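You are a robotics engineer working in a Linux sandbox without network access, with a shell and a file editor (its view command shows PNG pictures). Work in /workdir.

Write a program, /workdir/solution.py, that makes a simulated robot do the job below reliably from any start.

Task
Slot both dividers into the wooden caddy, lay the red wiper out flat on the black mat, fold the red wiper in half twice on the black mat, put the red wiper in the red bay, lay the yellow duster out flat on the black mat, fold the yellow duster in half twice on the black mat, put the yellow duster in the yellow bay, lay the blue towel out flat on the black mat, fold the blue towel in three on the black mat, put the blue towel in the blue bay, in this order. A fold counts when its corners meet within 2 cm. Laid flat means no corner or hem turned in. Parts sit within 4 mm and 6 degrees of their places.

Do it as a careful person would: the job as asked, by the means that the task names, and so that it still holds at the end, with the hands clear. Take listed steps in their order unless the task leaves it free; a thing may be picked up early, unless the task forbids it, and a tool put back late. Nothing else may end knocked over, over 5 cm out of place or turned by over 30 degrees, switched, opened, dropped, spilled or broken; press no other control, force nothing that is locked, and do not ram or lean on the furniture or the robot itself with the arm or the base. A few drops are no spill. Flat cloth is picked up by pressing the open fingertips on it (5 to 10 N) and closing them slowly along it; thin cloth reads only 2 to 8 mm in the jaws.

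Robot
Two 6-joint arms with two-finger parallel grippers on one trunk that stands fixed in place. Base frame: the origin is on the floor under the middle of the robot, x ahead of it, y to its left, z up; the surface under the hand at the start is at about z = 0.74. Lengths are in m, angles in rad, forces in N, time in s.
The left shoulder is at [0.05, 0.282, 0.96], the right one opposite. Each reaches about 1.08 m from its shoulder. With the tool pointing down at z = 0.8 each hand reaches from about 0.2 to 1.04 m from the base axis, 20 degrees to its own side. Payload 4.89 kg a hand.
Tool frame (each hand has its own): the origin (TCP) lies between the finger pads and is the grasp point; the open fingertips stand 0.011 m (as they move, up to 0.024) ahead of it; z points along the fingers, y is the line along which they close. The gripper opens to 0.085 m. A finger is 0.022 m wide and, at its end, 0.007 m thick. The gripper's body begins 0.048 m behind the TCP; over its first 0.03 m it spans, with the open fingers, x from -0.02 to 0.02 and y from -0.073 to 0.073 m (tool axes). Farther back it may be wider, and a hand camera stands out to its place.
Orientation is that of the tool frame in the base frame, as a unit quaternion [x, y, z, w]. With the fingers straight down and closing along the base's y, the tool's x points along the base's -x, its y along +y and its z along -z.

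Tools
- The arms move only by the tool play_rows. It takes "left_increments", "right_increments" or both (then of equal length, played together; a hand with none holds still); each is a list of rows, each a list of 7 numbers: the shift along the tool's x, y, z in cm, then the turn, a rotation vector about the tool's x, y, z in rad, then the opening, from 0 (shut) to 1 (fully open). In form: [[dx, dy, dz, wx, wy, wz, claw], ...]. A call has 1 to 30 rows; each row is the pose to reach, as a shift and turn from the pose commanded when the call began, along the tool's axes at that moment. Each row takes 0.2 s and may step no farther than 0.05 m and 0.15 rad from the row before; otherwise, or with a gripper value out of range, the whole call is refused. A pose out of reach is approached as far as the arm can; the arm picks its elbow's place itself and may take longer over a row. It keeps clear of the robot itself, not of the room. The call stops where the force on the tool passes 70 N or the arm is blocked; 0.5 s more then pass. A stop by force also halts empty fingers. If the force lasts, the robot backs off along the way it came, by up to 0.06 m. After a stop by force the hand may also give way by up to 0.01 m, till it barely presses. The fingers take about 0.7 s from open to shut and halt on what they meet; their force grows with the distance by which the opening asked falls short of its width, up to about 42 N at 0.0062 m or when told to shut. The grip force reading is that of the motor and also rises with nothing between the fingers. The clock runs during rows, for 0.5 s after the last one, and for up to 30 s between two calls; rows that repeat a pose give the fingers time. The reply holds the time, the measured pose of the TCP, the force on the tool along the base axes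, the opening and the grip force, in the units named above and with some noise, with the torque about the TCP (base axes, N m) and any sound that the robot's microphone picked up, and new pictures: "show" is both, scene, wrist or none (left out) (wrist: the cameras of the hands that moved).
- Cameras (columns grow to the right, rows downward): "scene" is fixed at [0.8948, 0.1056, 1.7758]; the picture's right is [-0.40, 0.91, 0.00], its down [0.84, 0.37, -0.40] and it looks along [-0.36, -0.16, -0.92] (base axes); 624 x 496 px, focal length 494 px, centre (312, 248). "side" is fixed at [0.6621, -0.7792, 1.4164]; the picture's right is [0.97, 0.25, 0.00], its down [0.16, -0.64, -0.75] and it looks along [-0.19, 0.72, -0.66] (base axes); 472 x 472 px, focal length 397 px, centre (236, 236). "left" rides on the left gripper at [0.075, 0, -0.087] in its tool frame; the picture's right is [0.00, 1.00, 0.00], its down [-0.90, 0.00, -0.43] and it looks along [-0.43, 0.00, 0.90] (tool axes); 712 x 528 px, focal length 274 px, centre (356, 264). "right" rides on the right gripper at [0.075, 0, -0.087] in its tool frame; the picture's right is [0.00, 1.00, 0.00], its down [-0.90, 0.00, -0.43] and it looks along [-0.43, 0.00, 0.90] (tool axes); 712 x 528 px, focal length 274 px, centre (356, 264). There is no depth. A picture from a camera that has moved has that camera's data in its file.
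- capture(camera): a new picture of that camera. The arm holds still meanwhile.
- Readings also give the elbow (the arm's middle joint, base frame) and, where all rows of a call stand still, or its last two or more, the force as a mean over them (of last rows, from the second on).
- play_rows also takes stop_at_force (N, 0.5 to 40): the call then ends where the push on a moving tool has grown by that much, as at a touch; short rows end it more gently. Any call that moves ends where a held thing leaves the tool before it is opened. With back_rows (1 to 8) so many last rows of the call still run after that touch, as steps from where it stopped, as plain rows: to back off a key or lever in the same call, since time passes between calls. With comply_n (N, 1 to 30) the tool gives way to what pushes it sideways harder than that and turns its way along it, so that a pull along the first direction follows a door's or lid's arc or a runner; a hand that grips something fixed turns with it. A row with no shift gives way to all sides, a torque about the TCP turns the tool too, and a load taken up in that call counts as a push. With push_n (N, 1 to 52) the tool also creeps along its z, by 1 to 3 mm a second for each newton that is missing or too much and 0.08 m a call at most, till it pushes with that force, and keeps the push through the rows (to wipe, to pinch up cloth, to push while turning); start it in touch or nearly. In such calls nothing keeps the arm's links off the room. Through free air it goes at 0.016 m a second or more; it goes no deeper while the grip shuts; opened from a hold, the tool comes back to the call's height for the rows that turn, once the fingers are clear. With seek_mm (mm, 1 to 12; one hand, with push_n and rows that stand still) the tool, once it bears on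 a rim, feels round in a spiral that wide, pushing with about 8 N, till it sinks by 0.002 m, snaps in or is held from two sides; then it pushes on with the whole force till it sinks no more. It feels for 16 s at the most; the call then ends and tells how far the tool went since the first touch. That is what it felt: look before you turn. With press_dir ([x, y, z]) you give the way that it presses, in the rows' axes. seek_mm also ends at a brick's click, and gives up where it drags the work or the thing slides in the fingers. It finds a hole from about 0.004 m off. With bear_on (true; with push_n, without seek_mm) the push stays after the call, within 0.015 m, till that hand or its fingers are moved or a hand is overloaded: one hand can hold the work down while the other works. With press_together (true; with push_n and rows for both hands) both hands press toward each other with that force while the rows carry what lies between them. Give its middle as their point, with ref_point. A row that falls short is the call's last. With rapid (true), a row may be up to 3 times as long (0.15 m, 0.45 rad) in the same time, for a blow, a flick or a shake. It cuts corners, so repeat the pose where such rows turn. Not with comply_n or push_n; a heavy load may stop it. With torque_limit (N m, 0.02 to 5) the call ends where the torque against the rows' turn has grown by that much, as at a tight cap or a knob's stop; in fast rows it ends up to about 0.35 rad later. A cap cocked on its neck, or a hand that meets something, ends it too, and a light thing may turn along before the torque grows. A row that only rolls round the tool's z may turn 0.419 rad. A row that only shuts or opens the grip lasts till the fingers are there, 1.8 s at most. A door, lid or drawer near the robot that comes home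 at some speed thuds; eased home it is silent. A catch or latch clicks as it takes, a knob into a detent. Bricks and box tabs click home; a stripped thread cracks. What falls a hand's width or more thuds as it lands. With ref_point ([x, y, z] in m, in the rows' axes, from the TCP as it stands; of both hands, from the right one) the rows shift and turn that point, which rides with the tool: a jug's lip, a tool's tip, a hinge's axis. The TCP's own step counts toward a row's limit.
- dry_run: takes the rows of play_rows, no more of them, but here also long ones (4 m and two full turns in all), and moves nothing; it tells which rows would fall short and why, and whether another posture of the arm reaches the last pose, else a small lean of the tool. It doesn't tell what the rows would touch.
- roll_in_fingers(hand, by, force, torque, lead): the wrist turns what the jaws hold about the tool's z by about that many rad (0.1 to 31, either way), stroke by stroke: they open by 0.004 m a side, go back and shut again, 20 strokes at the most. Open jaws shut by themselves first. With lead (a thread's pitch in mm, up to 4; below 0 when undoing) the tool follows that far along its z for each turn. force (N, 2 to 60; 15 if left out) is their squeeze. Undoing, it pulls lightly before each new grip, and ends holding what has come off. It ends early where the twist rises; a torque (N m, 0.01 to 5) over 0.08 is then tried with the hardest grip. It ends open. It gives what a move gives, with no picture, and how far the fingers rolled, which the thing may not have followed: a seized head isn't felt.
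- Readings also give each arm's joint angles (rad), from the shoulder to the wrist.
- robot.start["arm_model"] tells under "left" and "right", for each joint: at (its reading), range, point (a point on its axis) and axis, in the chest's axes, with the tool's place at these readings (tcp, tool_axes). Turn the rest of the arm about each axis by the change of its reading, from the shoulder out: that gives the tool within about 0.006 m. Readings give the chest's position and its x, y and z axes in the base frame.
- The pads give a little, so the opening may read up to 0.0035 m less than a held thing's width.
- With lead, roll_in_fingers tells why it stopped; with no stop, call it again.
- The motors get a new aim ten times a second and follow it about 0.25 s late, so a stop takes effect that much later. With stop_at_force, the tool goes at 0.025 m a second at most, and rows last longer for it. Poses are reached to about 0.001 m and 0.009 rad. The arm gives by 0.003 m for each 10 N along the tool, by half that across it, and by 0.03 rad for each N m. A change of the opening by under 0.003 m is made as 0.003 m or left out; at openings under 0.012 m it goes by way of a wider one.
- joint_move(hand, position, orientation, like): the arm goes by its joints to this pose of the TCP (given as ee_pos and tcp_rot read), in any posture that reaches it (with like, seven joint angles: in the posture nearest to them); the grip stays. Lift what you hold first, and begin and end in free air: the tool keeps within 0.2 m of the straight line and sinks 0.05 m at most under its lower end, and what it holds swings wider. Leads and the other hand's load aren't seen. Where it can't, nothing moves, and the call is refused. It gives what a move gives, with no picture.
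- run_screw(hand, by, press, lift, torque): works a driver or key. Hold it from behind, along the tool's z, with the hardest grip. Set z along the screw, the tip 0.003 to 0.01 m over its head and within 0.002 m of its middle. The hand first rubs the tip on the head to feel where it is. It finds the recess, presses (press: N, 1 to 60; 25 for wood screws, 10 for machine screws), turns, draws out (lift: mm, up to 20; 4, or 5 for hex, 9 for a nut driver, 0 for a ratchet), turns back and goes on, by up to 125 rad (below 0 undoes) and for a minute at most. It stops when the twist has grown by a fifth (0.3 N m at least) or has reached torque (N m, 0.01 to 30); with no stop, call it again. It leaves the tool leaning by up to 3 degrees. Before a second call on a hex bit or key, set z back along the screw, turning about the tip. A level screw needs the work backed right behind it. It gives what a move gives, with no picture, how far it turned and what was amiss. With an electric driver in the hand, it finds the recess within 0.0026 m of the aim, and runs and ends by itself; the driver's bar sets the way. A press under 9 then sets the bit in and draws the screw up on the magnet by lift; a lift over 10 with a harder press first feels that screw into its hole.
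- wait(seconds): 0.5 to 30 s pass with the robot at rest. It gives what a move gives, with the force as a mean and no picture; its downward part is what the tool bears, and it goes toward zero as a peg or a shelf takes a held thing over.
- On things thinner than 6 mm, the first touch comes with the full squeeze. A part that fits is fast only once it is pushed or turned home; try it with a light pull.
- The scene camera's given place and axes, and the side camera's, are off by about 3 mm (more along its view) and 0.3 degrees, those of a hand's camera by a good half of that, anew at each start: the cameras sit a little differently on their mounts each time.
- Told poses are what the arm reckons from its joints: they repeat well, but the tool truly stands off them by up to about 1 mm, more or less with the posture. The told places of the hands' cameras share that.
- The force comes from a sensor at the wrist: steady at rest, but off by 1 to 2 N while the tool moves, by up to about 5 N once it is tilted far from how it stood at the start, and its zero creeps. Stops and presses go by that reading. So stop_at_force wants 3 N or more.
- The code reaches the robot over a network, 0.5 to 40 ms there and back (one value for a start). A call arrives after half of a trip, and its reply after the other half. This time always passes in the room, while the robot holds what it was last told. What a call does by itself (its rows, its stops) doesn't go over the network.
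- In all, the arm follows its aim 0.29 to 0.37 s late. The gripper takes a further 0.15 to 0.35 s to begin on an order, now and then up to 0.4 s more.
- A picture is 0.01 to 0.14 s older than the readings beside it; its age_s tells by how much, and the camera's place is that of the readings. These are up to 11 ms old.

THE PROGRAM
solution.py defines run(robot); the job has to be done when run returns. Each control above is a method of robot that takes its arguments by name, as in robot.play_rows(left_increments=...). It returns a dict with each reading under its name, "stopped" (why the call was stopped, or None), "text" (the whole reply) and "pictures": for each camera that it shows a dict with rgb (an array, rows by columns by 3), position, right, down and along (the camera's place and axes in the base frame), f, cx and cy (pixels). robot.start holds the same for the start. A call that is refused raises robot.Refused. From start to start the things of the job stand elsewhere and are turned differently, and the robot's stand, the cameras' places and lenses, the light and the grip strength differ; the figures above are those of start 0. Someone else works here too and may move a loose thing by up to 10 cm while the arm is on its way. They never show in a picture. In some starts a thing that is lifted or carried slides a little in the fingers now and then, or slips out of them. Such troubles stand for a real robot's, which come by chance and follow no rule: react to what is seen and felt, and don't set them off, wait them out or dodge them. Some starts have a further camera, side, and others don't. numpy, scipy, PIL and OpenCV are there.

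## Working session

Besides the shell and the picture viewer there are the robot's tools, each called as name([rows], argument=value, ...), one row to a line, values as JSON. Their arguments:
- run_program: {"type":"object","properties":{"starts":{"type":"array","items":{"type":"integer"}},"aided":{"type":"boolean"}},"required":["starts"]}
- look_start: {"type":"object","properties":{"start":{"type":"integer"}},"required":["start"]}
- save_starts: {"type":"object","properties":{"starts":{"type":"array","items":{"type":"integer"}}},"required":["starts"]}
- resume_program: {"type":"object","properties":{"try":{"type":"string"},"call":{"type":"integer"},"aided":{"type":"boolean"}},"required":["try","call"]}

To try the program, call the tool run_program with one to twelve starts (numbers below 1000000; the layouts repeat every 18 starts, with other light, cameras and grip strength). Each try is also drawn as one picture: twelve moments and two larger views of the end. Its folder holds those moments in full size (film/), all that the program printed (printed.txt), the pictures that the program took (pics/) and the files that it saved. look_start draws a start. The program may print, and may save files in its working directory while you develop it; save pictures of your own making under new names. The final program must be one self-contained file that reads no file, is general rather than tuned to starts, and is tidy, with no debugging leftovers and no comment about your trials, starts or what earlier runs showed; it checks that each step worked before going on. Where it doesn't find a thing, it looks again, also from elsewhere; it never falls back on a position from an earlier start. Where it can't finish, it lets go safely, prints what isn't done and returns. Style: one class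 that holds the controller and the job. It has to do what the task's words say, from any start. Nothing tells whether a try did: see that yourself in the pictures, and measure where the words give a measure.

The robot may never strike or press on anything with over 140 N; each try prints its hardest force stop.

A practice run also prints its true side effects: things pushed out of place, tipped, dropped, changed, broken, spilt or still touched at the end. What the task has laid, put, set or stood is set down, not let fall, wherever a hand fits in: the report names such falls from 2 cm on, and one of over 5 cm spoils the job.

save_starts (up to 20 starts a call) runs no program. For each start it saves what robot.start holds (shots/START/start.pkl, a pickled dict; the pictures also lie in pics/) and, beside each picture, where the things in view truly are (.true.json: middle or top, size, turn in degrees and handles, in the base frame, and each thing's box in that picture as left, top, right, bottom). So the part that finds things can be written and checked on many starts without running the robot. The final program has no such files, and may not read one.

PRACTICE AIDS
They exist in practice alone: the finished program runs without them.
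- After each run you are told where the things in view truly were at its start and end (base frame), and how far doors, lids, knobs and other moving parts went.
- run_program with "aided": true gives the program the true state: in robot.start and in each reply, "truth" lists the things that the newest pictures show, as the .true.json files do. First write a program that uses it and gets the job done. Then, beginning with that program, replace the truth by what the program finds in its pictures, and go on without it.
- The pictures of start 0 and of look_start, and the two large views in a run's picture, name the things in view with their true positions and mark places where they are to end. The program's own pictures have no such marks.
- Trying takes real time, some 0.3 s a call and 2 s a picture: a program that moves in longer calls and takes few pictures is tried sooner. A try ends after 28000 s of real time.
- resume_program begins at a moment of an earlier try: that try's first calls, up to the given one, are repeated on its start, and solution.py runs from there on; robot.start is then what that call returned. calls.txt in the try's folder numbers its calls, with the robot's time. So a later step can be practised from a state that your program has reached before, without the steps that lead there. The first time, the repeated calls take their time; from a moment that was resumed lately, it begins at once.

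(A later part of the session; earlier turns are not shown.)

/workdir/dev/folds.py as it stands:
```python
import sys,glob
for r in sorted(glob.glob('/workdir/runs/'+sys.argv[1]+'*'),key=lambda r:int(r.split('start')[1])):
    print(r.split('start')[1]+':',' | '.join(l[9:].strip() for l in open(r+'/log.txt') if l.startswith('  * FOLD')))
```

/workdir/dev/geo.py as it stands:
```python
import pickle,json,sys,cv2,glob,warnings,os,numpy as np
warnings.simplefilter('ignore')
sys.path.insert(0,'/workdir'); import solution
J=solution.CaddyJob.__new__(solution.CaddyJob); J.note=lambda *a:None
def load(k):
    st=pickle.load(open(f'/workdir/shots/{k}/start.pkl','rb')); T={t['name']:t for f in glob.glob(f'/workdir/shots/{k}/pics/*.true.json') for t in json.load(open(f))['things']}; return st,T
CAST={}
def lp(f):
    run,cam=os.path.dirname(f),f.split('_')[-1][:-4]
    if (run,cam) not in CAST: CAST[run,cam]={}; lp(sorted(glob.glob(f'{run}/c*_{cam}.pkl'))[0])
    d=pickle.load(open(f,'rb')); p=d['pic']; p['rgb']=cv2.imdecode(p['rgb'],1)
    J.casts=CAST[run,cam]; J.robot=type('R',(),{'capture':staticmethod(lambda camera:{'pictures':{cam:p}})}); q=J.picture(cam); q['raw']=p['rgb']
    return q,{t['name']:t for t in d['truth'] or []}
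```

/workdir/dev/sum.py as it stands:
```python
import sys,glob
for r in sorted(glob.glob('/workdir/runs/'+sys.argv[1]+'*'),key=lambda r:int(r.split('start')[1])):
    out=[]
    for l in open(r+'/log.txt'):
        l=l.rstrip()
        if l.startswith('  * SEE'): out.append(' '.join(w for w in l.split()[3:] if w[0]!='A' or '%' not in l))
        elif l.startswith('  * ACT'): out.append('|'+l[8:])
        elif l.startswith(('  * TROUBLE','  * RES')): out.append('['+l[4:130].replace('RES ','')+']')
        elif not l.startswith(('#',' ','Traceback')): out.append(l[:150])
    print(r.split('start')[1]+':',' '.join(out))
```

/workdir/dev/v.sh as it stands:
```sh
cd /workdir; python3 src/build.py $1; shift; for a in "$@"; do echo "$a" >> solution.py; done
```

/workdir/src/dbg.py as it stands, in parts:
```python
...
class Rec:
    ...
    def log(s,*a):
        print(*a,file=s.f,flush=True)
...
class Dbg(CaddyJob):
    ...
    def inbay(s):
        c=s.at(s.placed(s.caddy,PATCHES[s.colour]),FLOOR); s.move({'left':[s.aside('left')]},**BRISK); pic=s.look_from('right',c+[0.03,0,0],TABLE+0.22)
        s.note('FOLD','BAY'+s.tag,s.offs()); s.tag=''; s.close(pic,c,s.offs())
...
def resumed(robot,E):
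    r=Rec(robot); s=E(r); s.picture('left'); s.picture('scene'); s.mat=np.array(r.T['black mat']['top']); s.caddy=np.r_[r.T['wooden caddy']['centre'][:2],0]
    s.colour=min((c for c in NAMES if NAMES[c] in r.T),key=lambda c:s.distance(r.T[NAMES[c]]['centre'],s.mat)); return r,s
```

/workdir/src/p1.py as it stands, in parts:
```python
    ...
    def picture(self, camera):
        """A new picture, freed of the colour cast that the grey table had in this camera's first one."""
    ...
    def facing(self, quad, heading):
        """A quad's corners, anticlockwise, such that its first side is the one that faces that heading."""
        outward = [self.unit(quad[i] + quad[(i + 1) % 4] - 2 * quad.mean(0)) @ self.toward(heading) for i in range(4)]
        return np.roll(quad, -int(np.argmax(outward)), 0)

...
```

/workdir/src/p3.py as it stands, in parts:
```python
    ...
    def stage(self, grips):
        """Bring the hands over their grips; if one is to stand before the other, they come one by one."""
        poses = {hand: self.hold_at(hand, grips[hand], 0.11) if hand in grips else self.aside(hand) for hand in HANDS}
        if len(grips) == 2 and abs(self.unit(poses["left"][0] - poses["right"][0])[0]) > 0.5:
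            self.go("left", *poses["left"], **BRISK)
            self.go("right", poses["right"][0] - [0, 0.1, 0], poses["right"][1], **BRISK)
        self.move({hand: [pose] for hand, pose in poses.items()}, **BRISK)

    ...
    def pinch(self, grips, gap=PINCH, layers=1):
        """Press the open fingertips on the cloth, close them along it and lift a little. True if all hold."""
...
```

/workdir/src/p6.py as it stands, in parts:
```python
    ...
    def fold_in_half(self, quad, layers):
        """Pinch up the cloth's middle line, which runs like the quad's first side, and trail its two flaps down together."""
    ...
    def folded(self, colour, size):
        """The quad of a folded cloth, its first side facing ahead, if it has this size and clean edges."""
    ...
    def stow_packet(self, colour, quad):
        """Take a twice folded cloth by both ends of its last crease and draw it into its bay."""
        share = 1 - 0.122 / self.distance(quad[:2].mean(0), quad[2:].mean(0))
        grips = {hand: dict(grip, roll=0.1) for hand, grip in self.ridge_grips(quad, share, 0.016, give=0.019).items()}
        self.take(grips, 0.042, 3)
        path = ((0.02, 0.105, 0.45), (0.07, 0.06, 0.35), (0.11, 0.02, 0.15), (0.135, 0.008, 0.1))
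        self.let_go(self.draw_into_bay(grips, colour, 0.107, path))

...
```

View /workdir/dev/m.png

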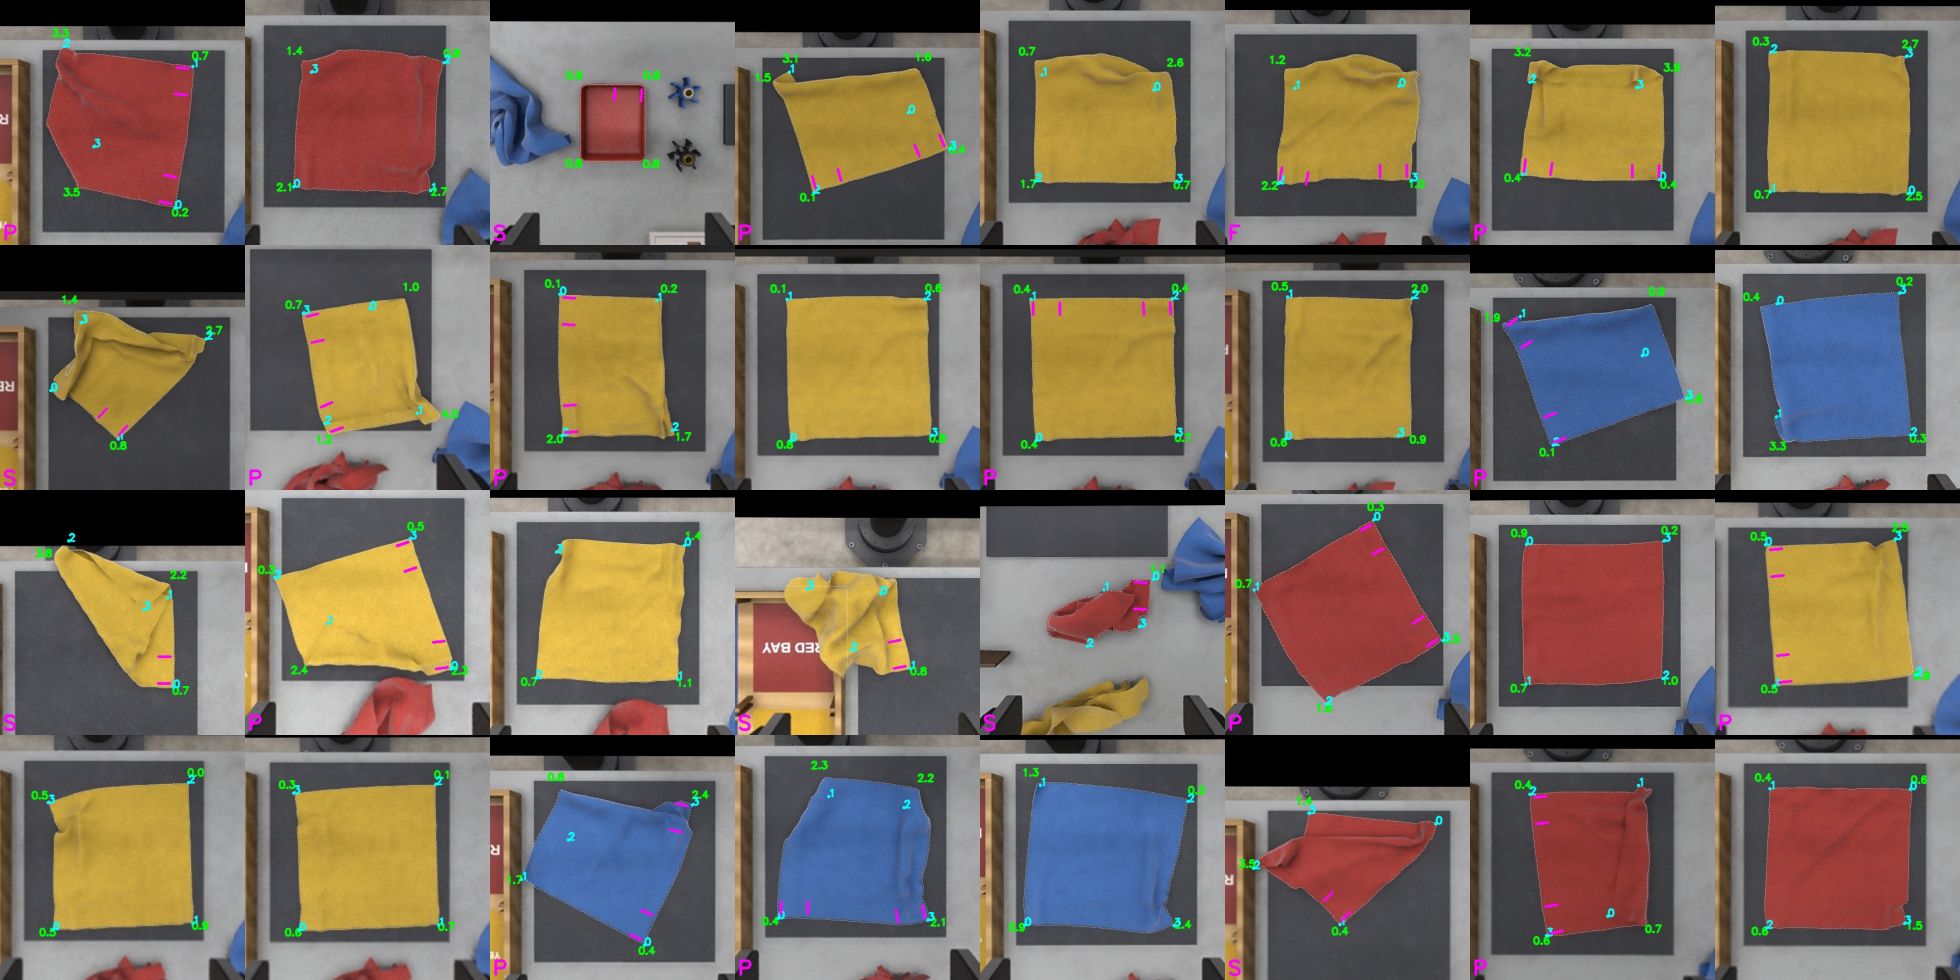

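```bash
cd /workdir
cat > src/x79.py <<'E'
class E(Dbg):
    def take(s,grips,gap,layers=1):
        if layers!=2: return Dbg.take(s,grips,gap,layers)
        s.stage(grips)
        s.pinch({'left':grips['left']},GAP,2)
        s.picture('right')
        s.pinch({'right':grips['right']},GAP2,2)
def run(robot):
    r,s=resumed(robot,E); c=s.colour; side=.255
    try:
        s.fold_in_half(s.facing(s.folded(c,(side,side/2)),np.pi/2),2)
        q=s.folded(c,(side/2,side/2))
        if STOW: s.stow_packet(c,q); s.inbay()
    except Exception: r.log(traceback.format_exc())
E
sh dev/v.sh x79.py GAP=.052 GAP2=.052 STOW=0; cat dev/last.sh dev/raw.py
```

```text
cd /workdir; date +%T; R=$(ls runs | grep '^[0-9]' | cut -c1-3 | sort -u | tail -$1); for n in $R; do echo $n $(python3 dev/folds.py $n | sed "s/.*${5:-^^}//") $(python3 dev/sum.py $n | grep -o '[A-Za-z]*Error.*'); done
python3 - "$2" "$3" "${4:-0}" $R <<'P'
import sys,glob
sys.path.insert(0,'/workdir/dev')
from mont import mont
mont([f for n in sys.argv[4:] for f in sorted(glob.glob(f'/workdir/runs/{n}*/f[0-9]*.jpg'))[int(sys.argv[3]):]],'/workdir/dev/m.png',int(sys.argv[1]),int(sys.argv[2]),int(sys.argv[2]))
P
import sys; sys.path.insert(0,'/workdir/dev')
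from geo import *; from mont import mont
ims=[]
for a in sys.argv[3:]:
    r,n=a.split(':'); f=glob.glob(f'/workdir/runs/{r}{"" if "_" in r else "*"}/c{int(n):03d}_*.pkl')[0]; im=lp(f)[0]['raw'][...,::-1].copy(); cv2.putText(im,a+f[-10:-4],(5,25),0,0.8,(0,255,0),2); ims.append(im)
mont(ims,'/workdir/dev/m.png',int(sys.argv[1]),int(sys.argv[2]))
```

resume_program(try="078_start1", call=72, aided=true)

```text
start 1: the program ran to its end; ended at 162 s after 22 calls; force stops 0; side effects: none; picture: runs/079_start1/film.png
truly, at the start (base frame, m): long divider middle [0.806, -0.235, 0.772], turned -95.0 degrees; short divider middle [0.766, -0.232, 0.772], turned -95.0 degrees; red wiper middle [0.73, -0.007, 0.757], its own corners [[0.682, 0.086, 0.741], [0.691, -0.011, 0.741], [0.792, -0.046, 0.741], [0.757, 0.059, 0.741]], 25% lying open; black mat top [0.462, 0.025, 0.744], turned -90.0 degrees; red bay top [0.422, -0.255, 0.746], turned -90.0 degrees; yellow duster middle [0.959, 0.036, 0.754], its own corners [[0.949, 0.148, 0.745], [0.959, 0.052, 0.741], [0.945, -0.09, 0.741], [1.03, 0.049, 0.741]], 26% lying open; yellow bay top [0.612, -0.255, 0.746], turned -90.0 degrees; blue towel middle [0.72, 0.284, 0.754], its own corners [[0.732, 0.382, 0.741], [0.773, 0.289, 0.741], [0.73, 0.195, 0.741], [0.595, 0.231, 0.741]], 33% lying open; blue bay top [0.517, -0.41, 0.746], turned -90.0 degrees; wooden caddy middle [0.517, -0.325, 0.762], turned -90.0 degrees; divider rest middle [0.786, -0.234, 0.752], turned -95.0 degrees
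truly, at the end (base frame, m): long divider middle [0.806, -0.235, 0.772], turned -94.0 degrees; short divider middle [0.766, -0.232, 0.772], turned -95.0 degrees; red wiper middle [0.73, -0.007, 0.757], its own corners [[0.682, 0.086, 0.741], [0.691, -0.011, 0.741], [0.792, -0.046, 0.741], [0.757, 0.059, 0.741]], 25% lying open; black mat top [0.462, 0.025, 0.744], turned -90.0 degrees; red bay top [0.422, -0.255, 0.746], turned -90.0 degrees; yellow duster middle [0.516, 0.02, 0.747], its own corners [[0.468, -0.042, 0.745], [0.457, -0.032, 0.745], [0.455, -0.05, 0.748], [0.467, -0.053, 0.746]], 28% lying open; yellow bay top [0.612, -0.255, 0.746], turned -90.0 degrees; blue towel middle [0.72, 0.284, 0.754], its own corners [[0.732, 0.382, 0.741], [0.773, 0.289, 0.741], [0.73, 0.195, 0.741], [0.595, 0.231, 0.741]], 33% lying open; blue bay top [0.517, -0.41, 0.746], turned -90.0 degrees; wooden caddy middle [0.517, -0.325, 0.762], turned -90.0 degrees; divider rest middle [0.786, -0.234, 0.752], turned -95.0 degrees; short stitching lock middle [0.672, -0.64, 0.748], turned -96.0 degrees
```

```bash
cd /workdir; python3 dev/folds.py 079; grep capture runs/079*/log.txt
```

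```text
1: Q256/128/252/126 a3 01:2,3 32:0,-1 h9 | air -4,-2 6,-11 6,4 -9,9 | down -6,-2 6,-13 6,5 -6,9 =25 h29 | Q127/133/138/134 a10 o10.1 o2.9 -6,-2 5,-12 7,6 -5,9 =23 h15
#1 123.3 capture{'camera': 'left'}
#2 123.3 capture{'camera': 'scene'}
#4 124.7 capture{'camera': 'left'}
#11 137.4 capture{'camera': 'right'}
#16 150.2 capture{'camera': 'left'}
#18 154.3 capture{'camera': 'left'}
#22 161.6 capture{'camera': 'left'}
```

```bash
cd /workdir; ls; ls src; wc -l src/p*.py
```

```text
dev
pics
runs
shots
solution.py
src
start0
build.py
dbg.py
e20.py
e21.py
e22.py
e24.py
e25.py
e29.py
e30.py
e31.py
e32.py
e33.py
e39.py
e41.py
e43.py
e45.py
e77.py
fake.py
nil.py
p0.py
p1.py
p2.py
p3.py
p4.py
p5.py
p6.py
p8.py
x21.py
x39.py
x43.py
x52.py
x54.py
x58.py
x60.py
x62.py
x66.py
x67.py
x68.py
x70.py
x71.py
x72.py
x75.py
x79.py
  234 src/p0.py
  155 src/p1.py
  207 src/p2.py
  151 src/p3.py
  123 src/p4.py
  226 src/p5.py
  114 src/p6.py
   20 src/p8.py
 1230 total
```

```bash
cd /workdir; cat src/p0.py src/p1.py
```

```text
"""Slot two dividers into a caddy, then lay out, fold and stow three cloths."""
import itertools
import re

import cv2
import numpy as np
from scipy import ndimage
from scipy.spatial.transform import Rotation

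HANDS = ("left", "right")
SIDE = {"left": 1, "right": -1}
OTHER = {"left": "right", "right": "left"}
BRISK = dict(step=0.07, turn=0.3, rapid=True)   # pace for moves through free air
SWING = 5                   # rows that one swing of a hanging cloth lasts; moves of that length leave it still
UP = np.array([0.0, 0.0, 1.0])
AHEAD = np.array([1.0, 0.0])
TABLE = 0.74                # height of the work surface
JAW = 0.085                 # full opening of a gripper
FINGERTIP = 0.024           # nearly shut fingertips stand this far ahead of the TCP
MAT_SIZE, MAT_THICKNESS = 0.33, 0.004
PINCH = 0.04                # opening with which flat cloth is pinched up
HEM_INSET = 0.016           # a finger this far in from a hem stands fully on the cloth
NARROW = 0.013              # opening with which the fingertips press and wipe
CLOTHS = {"red": (0.255, 0.255), "yellow": (0.255, 0.255), "blue": (0.255, 0.276)}
LINES = ((0, 1), (1, 2), (2, 3), (3, 0), (0, 2), (1, 3))    # the hems and diagonals of a cloth, by their corners
COLOURS = {"red": (2, 15, 0.42), "yellow": (47, 11, 0.45), "blue": (216, 16, 0.3)}  # hue, its spread, least saturation

# The caddy in its own axes, x along its long sides. Boxes are (middle x, middle y, size x, size y).
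CADDY = (0, 0, 0.394, 0.324)
PATCHES = {"red": (-0.095, 0.07, 0.158, 0.142), "yellow": (0.095, 0.07, 0.158, 0.142), "blue": (0, -0.085, 0.348, 0.11)}
SLOTS = {"long": (0, -0.016, 0.372, 0.006), "short": (0, 0.0695, 0.006, 0.163)}
FLOOR, POSTS, RIM = TABLE + 0.006, TABLE + 0.04, TABLE + 0.044
DIVIDER_HEIGHT, DIVIDER_TOP = 0.048, TABLE + 0.056      # the top of one that stands in the rest


class CaddyJob:
    """The controller and the job. A step that goes wrong raises RuntimeError and is tried again."""

    def __init__(self, robot):
        self.robot = robot
        self.state = dict(robot.start)
        self.pos, self.rot, self.gap = {}, {}, {}   # what each hand was last told
        self.unsure = set()                         # hands whose aim the robot has changed by itself
        for hand in HANDS:
            self.pos[hand], self.rot[hand] = self.measured(hand)
            self.gap[hand] = min(JAW, self.opening(hand))
            self.gap[hand] *= self.gap[hand] > 0.012  #D
        self.mat = self.caddy = None
        self.casts = {}                             # each camera's colour cast
        self.missed = []                            # places where a pinch has just come up empty

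    # ------------------------------------------------------------------ geometry

    @staticmethod
    def unit(v):
        return np.asarray(v, float) / max(np.linalg.norm(v), 1e-9)

    @staticmethod
    def distance(a, b):
        """Distance as seen from above."""
        return float(np.hypot(a[0] - b[0], a[1] - b[1]))

    @staticmethod
    def heading(v):
        return float(np.arctan2(v[1], v[0]))

    @staticmethod
    def toward(angle):
        return np.array([np.cos(angle), np.sin(angle)])

    @staticmethod
    def left_of(v):
        return np.array([-v[1], v[0]])

    @staticmethod
    def wrap(angle, period=2 * np.pi):
        return (angle + period / 2) % period - period / 2

    @staticmethod
    def at(xy, z):
        return np.array([xy[0], xy[1], z], float)

    @staticmethod
    def spin(angle):
        return Rotation.from_rotvec(UP * angle)

    @staticmethod
    def down(yaw=0.0, pitch=0.0, roll=0.0):
        """Fingers down and closing across the heading yaw; pitch leans the wrist toward that heading."""
        return Rotation.from_euler("ZYX", [yaw, np.pi + pitch, roll])

    def yaw(self, rot):
        return self.wrap(self.heading(rot.apply([0, 1, 0])) - np.pi / 2)

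    @staticmethod
    def retreat(gap):
        """How far the fingertips draw back as the fingers swing open."""
        return 0.057 - np.sqrt(0.057 ** 2 - (gap / 2 - 0.006) ** 2)

    def tips(self, xy, z, yaw, pitch=0.0, gap=None, lean=(0, 0)):
        """The waypoint that puts the lowest edge of the fingertips at height z over xy, the wrist tilted by lean."""
        rot = Rotation.from_rotvec(self.at(self.left_of(lean), 0)) * self.down(yaw, pitch)
        edge = np.abs(rot.as_matrix()[2, :2]) @ [0.011, 0.007 + (gap or 0) / 2]
        return self.at(xy, z + edge) - rot.apply(UP * FINGERTIP), rot, gap

    # ------------------------------------------------------------------ the arms

    @staticmethod
    def arm_base(hand):
        return np.array([0.06, 0.42 * SIDE[hand], 0.96])

    def easy_yaw(self, hand, pos):
        """The yaw at which the last joint is in the middle of its range."""
        reach = np.asarray(pos[:2]) - self.arm_base(hand)[:2]
        return self.heading(reach) + SIDE[hand] * np.arcsin(min(1.0, 0.127 / np.linalg.norm(reach)))

    def unwound(self, hand, pos, yaw):
        middle = self.easy_yaw(hand, pos)
        return middle + self.wrap(yaw - middle)

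    def within_twist(self, hand, pos, yaw):
        middle = self.easy_yaw(hand, pos)
        return float(np.clip(yaw, middle - 2.96, middle + 2.96))

    def wrist(self, hand, pos, rot):
        """The three wrist joints, from the tool inward."""
        outer = pos - rot.apply(UP * 0.242)
        normal = self.at(self.left_of(self.toward(self.easy_yaw(hand, outer))), 0)
        middle = outer - 0.1 * self.unit(np.cross(rot.apply(UP), normal))
        return outer, middle, middle + SIDE[hand] * 0.127 * normal

    def reaches(self, hand, pos, rot, *_):
        outer, middle, inner = self.wrist(hand, pos, rot) - self.arm_base(hand)
        return np.linalg.norm(inner) < 0.805 and np.linalg.norm(outer) > 0.288 and min(middle[0], outer[0] - 0.05) > 0.06

    def nearest(self, hand, pos):
        """The place nearest to pos that a hand reaches with its fingers down."""
        inward = self.at(self.unit((self.arm_base(hand) - pos)[:2]), 0)
        places = (pos + inward * shift for shift in sorted(np.arange(-0.2, 0.6, 0.01), key=abs))
        return next((place for place in (pos, *places) if self.reaches(hand, place, self.down())), pos)

    def clearance(self, poses):
        """The least room between the two hands and wrists, each taken as a set of balls."""
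        hand_balls = (((0, 0.045, -0.055), 0.025), ((0, -0.045, -0.055), 0.025), ((0.075, 0, -0.095), 0.028),
                      ((-0.04, 0, -0.12), 0.03), ((0, 0, -0.12), 0.045), ((0, 0, -0.18), 0.045))
        balls = []
        for hand, (pos, rot, *_) in poses.items():
            outer, middle, inner = self.wrist(hand, pos, rot)
            balls.append([(pos + rot.apply(centre), radius) for centre, radius in hand_balls]
                         + [(outer, 0.055), (middle, 0.055), (middle + 0.3 * (middle - outer), 0.05), (inner, 0.06)])
        return min(np.linalg.norm(p - q) - r - s for (p, r), (q, s) in itertools.product(*balls))

    def measured(self, hand):
        return np.array(self.state[hand + "_ee_pos"]), Rotation.from_quat(self.state[hand + "_tcp_rot"])

    def opening(self, hand):
        return self.state[hand + "_opening"]

    def force(self, hand):
        return np.array(self.state[hand + "_wrist_force"])

    def holds(self, hand):
        return self.gap[hand] == 0 and self.opening(hand) > 0.001

    def play(self, paths, may_slip=False, **options):
        """Play rows given as (position, rotation, gap) in the base frame. True if they ended at a touch."""
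        count = max(len(path) for path in paths.values())
        paths = {hand: list(path) + [path[-1]] * (count - len(path)) for hand, path in paths.items()}
        for first in range(0, max(count - 1, 1), 29):
            rows = {}
            for hand, path in paths.items():
                back = self.rot[hand].inv()
                rows[hand + "_increments"] = [
                    np.r_[100 * back.apply(pos - self.pos[hand]), (back * rot).as_rotvec(), min(gap / JAW, 1)].tolist()
                    for pos, rot, gap in path[first:first + 30]]
            self.state.update(self.robot.play_rows(**rows, **options))
            stopped, short = self.state["stopped"] or "", False
            yielding, row = bool(stopped) or "push_n" in options, re.search(r"row (\d+)", stopped)
            last = min(first + (int(row[1]) if row else 30), count) - 1
            for hand, path in paths.items():
                self.pos[hand], self.rot[hand], self.gap[hand] = path[last]
                pos, rot = self.measured(hand)
                shift, turn = np.linalg.norm(pos - self.pos[hand]), (rot * self.rot[hand].inv()).magnitude()
                short |= shift > 0.03 or turn > 0.14
                if yielding or hand in self.unsure or shift > 0.003:
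                    self.pos[hand] = pos
                if turn > 0.03:
                    self.rot[hand] = rot
                (self.unsure.add if yielding else self.unsure.discard)(hand)
            if "left the tool" in stopped:
                if not may_slip and any(self.gap[hand] == 0 and not self.holds(hand) for hand in paths):
                    raise RuntimeError("something slipped out of the fingers")
                return self.move({hand: path[last:] for hand, path in paths.items()}, may_slip=may_slip, **options)
            if stopped and "stop_at_force" in options:
                return True
            if stopped or (short and "push_n" not in options):
                raise RuntimeError(stopped or "a pose is out of reach")
        return False

    def move(self, routes, step=0.045, turn=0.135, beat=1, **options):
        """Take each hand through its waypoints (position, rotation, gap); what is left out or None stays.

        Each leg lasts a multiple of beat rows.
        """
        paths = {hand: [] for hand in routes}
        now = {hand: (self.pos[hand], self.rot[hand], self.gap[hand]) for hand in routes}
        for leg in range(max(len(route) for route in routes.values())):
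            goal, turns, count = {}, {}, 1
            for hand, route in routes.items():
                point = route[min(leg, len(route) - 1)]
                point = (*point, None, None) if isinstance(point, tuple) else (point, None, None)
                goal[hand] = tuple(old if new is None else new for old, new in zip(now[hand], point))
                (p0, r0, _), (p1, r1, _) = now[hand], goal[hand]
                angle = self.unwound(hand, p1, self.yaw(r1)) - self.unwound(hand, p0, self.yaw(r0))
                lean = ((self.spin(angle) * r0).inv() * r1).as_rotvec()
                turns[hand] = angle, lean
                count = max(count, np.linalg.norm(p1 - p0) / step, (abs(angle) + np.linalg.norm(lean)) / turn)
            for hand in routes:
                (p0, r0, _), (p1, _, gap), (angle, lean) = now[hand], goal[hand], turns[hand]
                paths[hand] += [(p0 + (p1 - p0) * f, self.spin(angle * f) * r0 * Rotation.from_rotvec(lean * f), gap)
                                for f in np.linspace(0, 1, beat * int(np.ceil(count / beat)) + 1)[1:]]
            now = goal
        return self.play(paths, **options)

    def go(self, hand, pos=None, rot=None, gap=None, **options):
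        return self.move({hand: [(pos, rot, gap)]}, **options)

    def rise(self, hands=HANDS, height=0.1):
        self.move({hand: [self.at(self.pos[hand], max(self.pos[hand][2], TABLE + height))] for hand in hands})

    def aside(self, hand):
        """Where a hand waits while the other one works over the mat."""
        return self.mat + [0.03, SIDE[hand] * 0.38, 0.27], self.down(), JAW

    # ------------------------------------------------------------------ seeing

    def picture(self, camera):
        """A new picture, freed of the colour cast that the grey table had in this camera's first one."""
        pic = self.robot.capture(camera=camera)["pictures"][camera]
        pic = dict(pic, rgb=np.float32(pic["rgb"]) / 255)
        if camera not in self.casts:
            pixels, cast = self.top_view(pic, np.array([0.62, 0, TABLE]), 0.28, 0.004).reshape(-1, 3), 1
            for _ in range(2):
                grey = pixels[(pixels / cast).min(1) > np.maximum(0.2, 0.72 * (pixels / cast).max(1))]
                if len(grey):
                    cast = np.median(grey[grey[:, 1] > 0.7 * np.percentile(grey[:, 1], 90)], axis=0)
                    cast /= cast.mean()
            self.casts[camera] = cast
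        return dict(pic, rgb=pic["rgb"] / self.casts[camera])

    @staticmethod
    def project(pic, points):
        rays = np.asarray(points, float) - pic["position"]
        depth = np.maximum(rays @ pic["along"], 1e-6)
        return np.stack([pic["cx"] - 0.5 + pic["f"] * (rays @ pic["right"]) / depth,
                         pic["cy"] - 0.5 + pic["f"] * (rays @ pic["down"]) / depth], -1).astype(np.float32)

    def sample(self, pic, points):
        """The colours (0 to 1) that a picture shows at a grid of points in space."""
        return cv2.remap(pic["rgb"], self.project(pic, points), None, cv2.INTER_LINEAR)

    def top_view(self, pic, centre, half, cell=0.001):
        """The level square around centre as seen from above; rows run along x and columns along y."""
        ticks = np.arange(-half, half + cell / 2, cell)
        return self.sample(pic, centre + np.stack(np.broadcast_arrays(ticks[:, None], ticks[None, :], 0), -1))

    @staticmethod
    def shades(view):
        """Hue, saturation and value of a view."""
        return cv2.split(cv2.cvtColor(cv2.GaussianBlur(view, (0, 0), 0.8), cv2.COLOR_RGB2HSV))

    def colour_mask(self, view, colour, least=None):
        hue, saturation, value = self.shades(view)
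        middle, spread, usual = COLOURS[colour]
        return (np.abs(self.wrap(hue - middle, 360)) < spread) & (saturation > (least or usual)) & (value * saturation > 0.04)

    @staticmethod
    def area(outline):
        following = np.roll(outline, -1, 0)
        return 0.5 * float(np.sum(outline[:, 0] * following[:, 1] - outline[:, 1] * following[:, 0]))

    def outlines(self, mask, centre, half, cell=0.001, least=0.002):
        """The blobs of a top view, largest first, each as an anticlockwise ring of points 1 mm apart."""
        mask = cv2.morphologyEx(mask.astype(np.uint8), cv2.MORPH_CLOSE, np.ones((3, 3), np.uint8))
        found = []
        for contour in cv2.findContours(mask, cv2.RETR_EXTERNAL, cv2.CHAIN_APPROX_NONE)[0]:
            if cv2.contourArea(contour) * cell ** 2 > least:
                ring = ndimage.gaussian_filter1d(contour[:, 0, ::-1] * cell + centre[:2] - half, 1, axis=0, mode="wrap")
                ring = np.vstack([ring, ring[:1]])
                run = np.r_[0, np.cumsum(np.linalg.norm(np.diff(ring, axis=0), axis=1))]
                ring = np.stack([np.interp(np.arange(0, run[-1], 0.001), run, column) for column in ring.T], 1)
                found.append(ring if self.area(ring) > 0 else ring[::-1])
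        return sorted(found, key=self.area, reverse=True)

    @staticmethod
    def fit_line(points):
        """A point on the line through the points, and its direction from the first to the last."""
        middle = points.mean(0)
        direction = np.linalg.svd(points - middle, full_matrices=False)[2][0]
        return middle, direction * np.sign(direction @ (points[-1] - points[0]) + 1e-12)

    @staticmethod
    def crossing(first, second):
        (p, u), (q, v) = first, second
        return p + u * np.linalg.lstsq(np.stack([u, -v], 1), q - p, rcond=None)[0][0]

    def fit_quad(self, outline):
        """The corners, anticlockwise, at which the four main sides of an outline would meet."""
        quad = cv2.boxPoints(cv2.minAreaRect((outline * 1000).astype(np.float32))).astype(float) / 1000
        quad = quad if self.area(quad) > 0 else quad[::-1]
        for band in (0.03, 0.008):
            lines = []
            for start, end in zip(quad, np.roll(quad, -1, 0)):
                along = self.unit(end - start)
                share = (outline - start) @ along / max(self.distance(start, end), 1e-6)
                near = (np.abs(share - 0.5) < 0.38) & (np.abs((outline - start) @ self.left_of(along)) < band)
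                points = outline[near][np.argsort(share[near])]
                lines.append(self.fit_line(points) if len(points) > 20 else (start, along))
            quad = np.array([self.crossing(lines[i - 1], lines[i]) for i in range(4)])
        return quad

    def facing(self, quad, heading):
        """A quad's corners, anticlockwise, such that its first side is the one that faces that heading."""
        outward = [self.unit(quad[i] + quad[(i + 1) % 4] - 2 * quad.mean(0)) @ self.toward(heading) for i in range(4)]
        return np.roll(quad, -int(np.argmax(outward)), 0)

    def straight_run(self, points):
        """How far a row of points runs on straight from its first one."""
        for count in range(12, len(points), 3):
            normal = self.left_of(self.unit(points[count] - points[0]))
            if np.abs((points[:count] - points[0]) @ normal).max() > 0.002 + 0.00003 * count:
                return count / 1000
        return len(points) / 1000

    def corners(self, outline):
        """The points of a cloth's outline. Their doubt is near 0 where they look like a corner lying free."""
        before, after = outline - np.roll(outline, 10, 0), np.roll(outline, -10, 0) - outline
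        bend = np.arctan2(before[:, 0] * after[:, 1] - before[:, 1] * after[:, 0], np.sum(before * after, 1))
        found = []
        for index in np.flatnonzero((bend > 0.6) & (bend == ndimage.maximum_filter1d(bend, 21, mode="wrap"))):
            arms = [outline[(index + way * np.arange(3, len(outline) // 2)) % len(outline)] for way in (1, -1)]
            runs = [self.straight_run(arm) for arm in arms]
            lines = [self.fit_line(arm[1:int(1000 * np.clip(run - 0.005, 0.022, 0.045))]) for arm, run in zip(arms, runs)]
            sides = [direction for _, direction in lines]
            angle = np.degrees(np.arccos(np.clip(sides[0] @ sides[1], -1, 1)))
            blunt = self.distance(self.crossing(*lines), outline[index])
            doubt = (abs(angle - 89) / 12 + min(max(blunt - 0.002, 0) / 0.003, 2)
                     + sum(max(0.06 - run, 0) / 0.025 for run in runs))
            found.append(dict(index=index, point=outline[index], sides=sides, runs=runs, angle=angle, doubt=doubt))
        return found

    def cloth_outline(self, pic, colour, around, half=0.33):
        """The outline of the cloth nearest to a place, or None. What is in the caddy or off the table is left out."""
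        centre, cell = self.at(around, self.mat[2] + 0.002), half / 330
        view = self.top_view(pic, centre, half, cell)
        mask = np.uint8(self.colour_mask(view, colour))
        mask[:max(0, int((self.mat[0] - MAT_SIZE / 2 - 0.06 - centre[0] + half) / cell))] = 0
        self.blank(mask, pic, centre, cell, np.add(CADDY, (0, 0, 0.01, 0.01)), (TABLE, RIM))
        found = [outline for outline in self.outlines(mask, centre, half, cell, least=0.004) if self.area(outline) < 0.09]
        self.view = view, centre[:2] - half, pic  #D
        return min(found, key=lambda outline: self.distance(outline.mean(0), around), default=None)

    def blank(self, mask, pic, centre, cell, box, heights):
        """Clear what a box of the caddy covers in the mask of a top view."""
        eye = pic["position"]
        corners = np.vstack([eye[:2] + (self.placed(self.caddy, self.box_corners(box)) - eye[:2])
                             * (eye[2] - centre[2]) / (eye[2] - z) for z in heights])
        cells = (corners - centre[:2])[:, ::-1] / cell + len(mask) / 2
        cv2.fillConvexPoly(mask, cv2.convexHull(np.int32(cells)), 0)

    def look_at_cloth(self, colour, eye=(0, 0, 0.32)):
        """Find a cloth, look straight down on it with the left hand and return its outline."""
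        for shift in ((0, 0), (0.25, 0), (0.1, 0.3), (0.3, 0.3), (0.25, -0.15)):
            around = self.mat[:2] + shift
            for _ in range(3):
                pos = self.at(around, TABLE) + (eye if self.distance(around, self.mat) < 0.15 else UP * 0.26)
                self.move({"left": [(self.nearest("left", pos), self.down(), JAW)] * 3, "right": [self.aside("right")]}, **BRISK)
                pic = self.picture("left")
                outline = self.cloth_outline(pic, colour, self.mat, 0.66)
                if outline is not None:
                    outline = self.cloth_outline(pic, colour, outline.mean(0))
                if outline is None:
                    break
                if self.distance(outline.mean(0), around) < 0.12:
                    self.draw(outline, colour)  #D
                    return outline
                around = outline.mean(0)
        raise RuntimeError(f"the {colour} cloth is not in sight")
```

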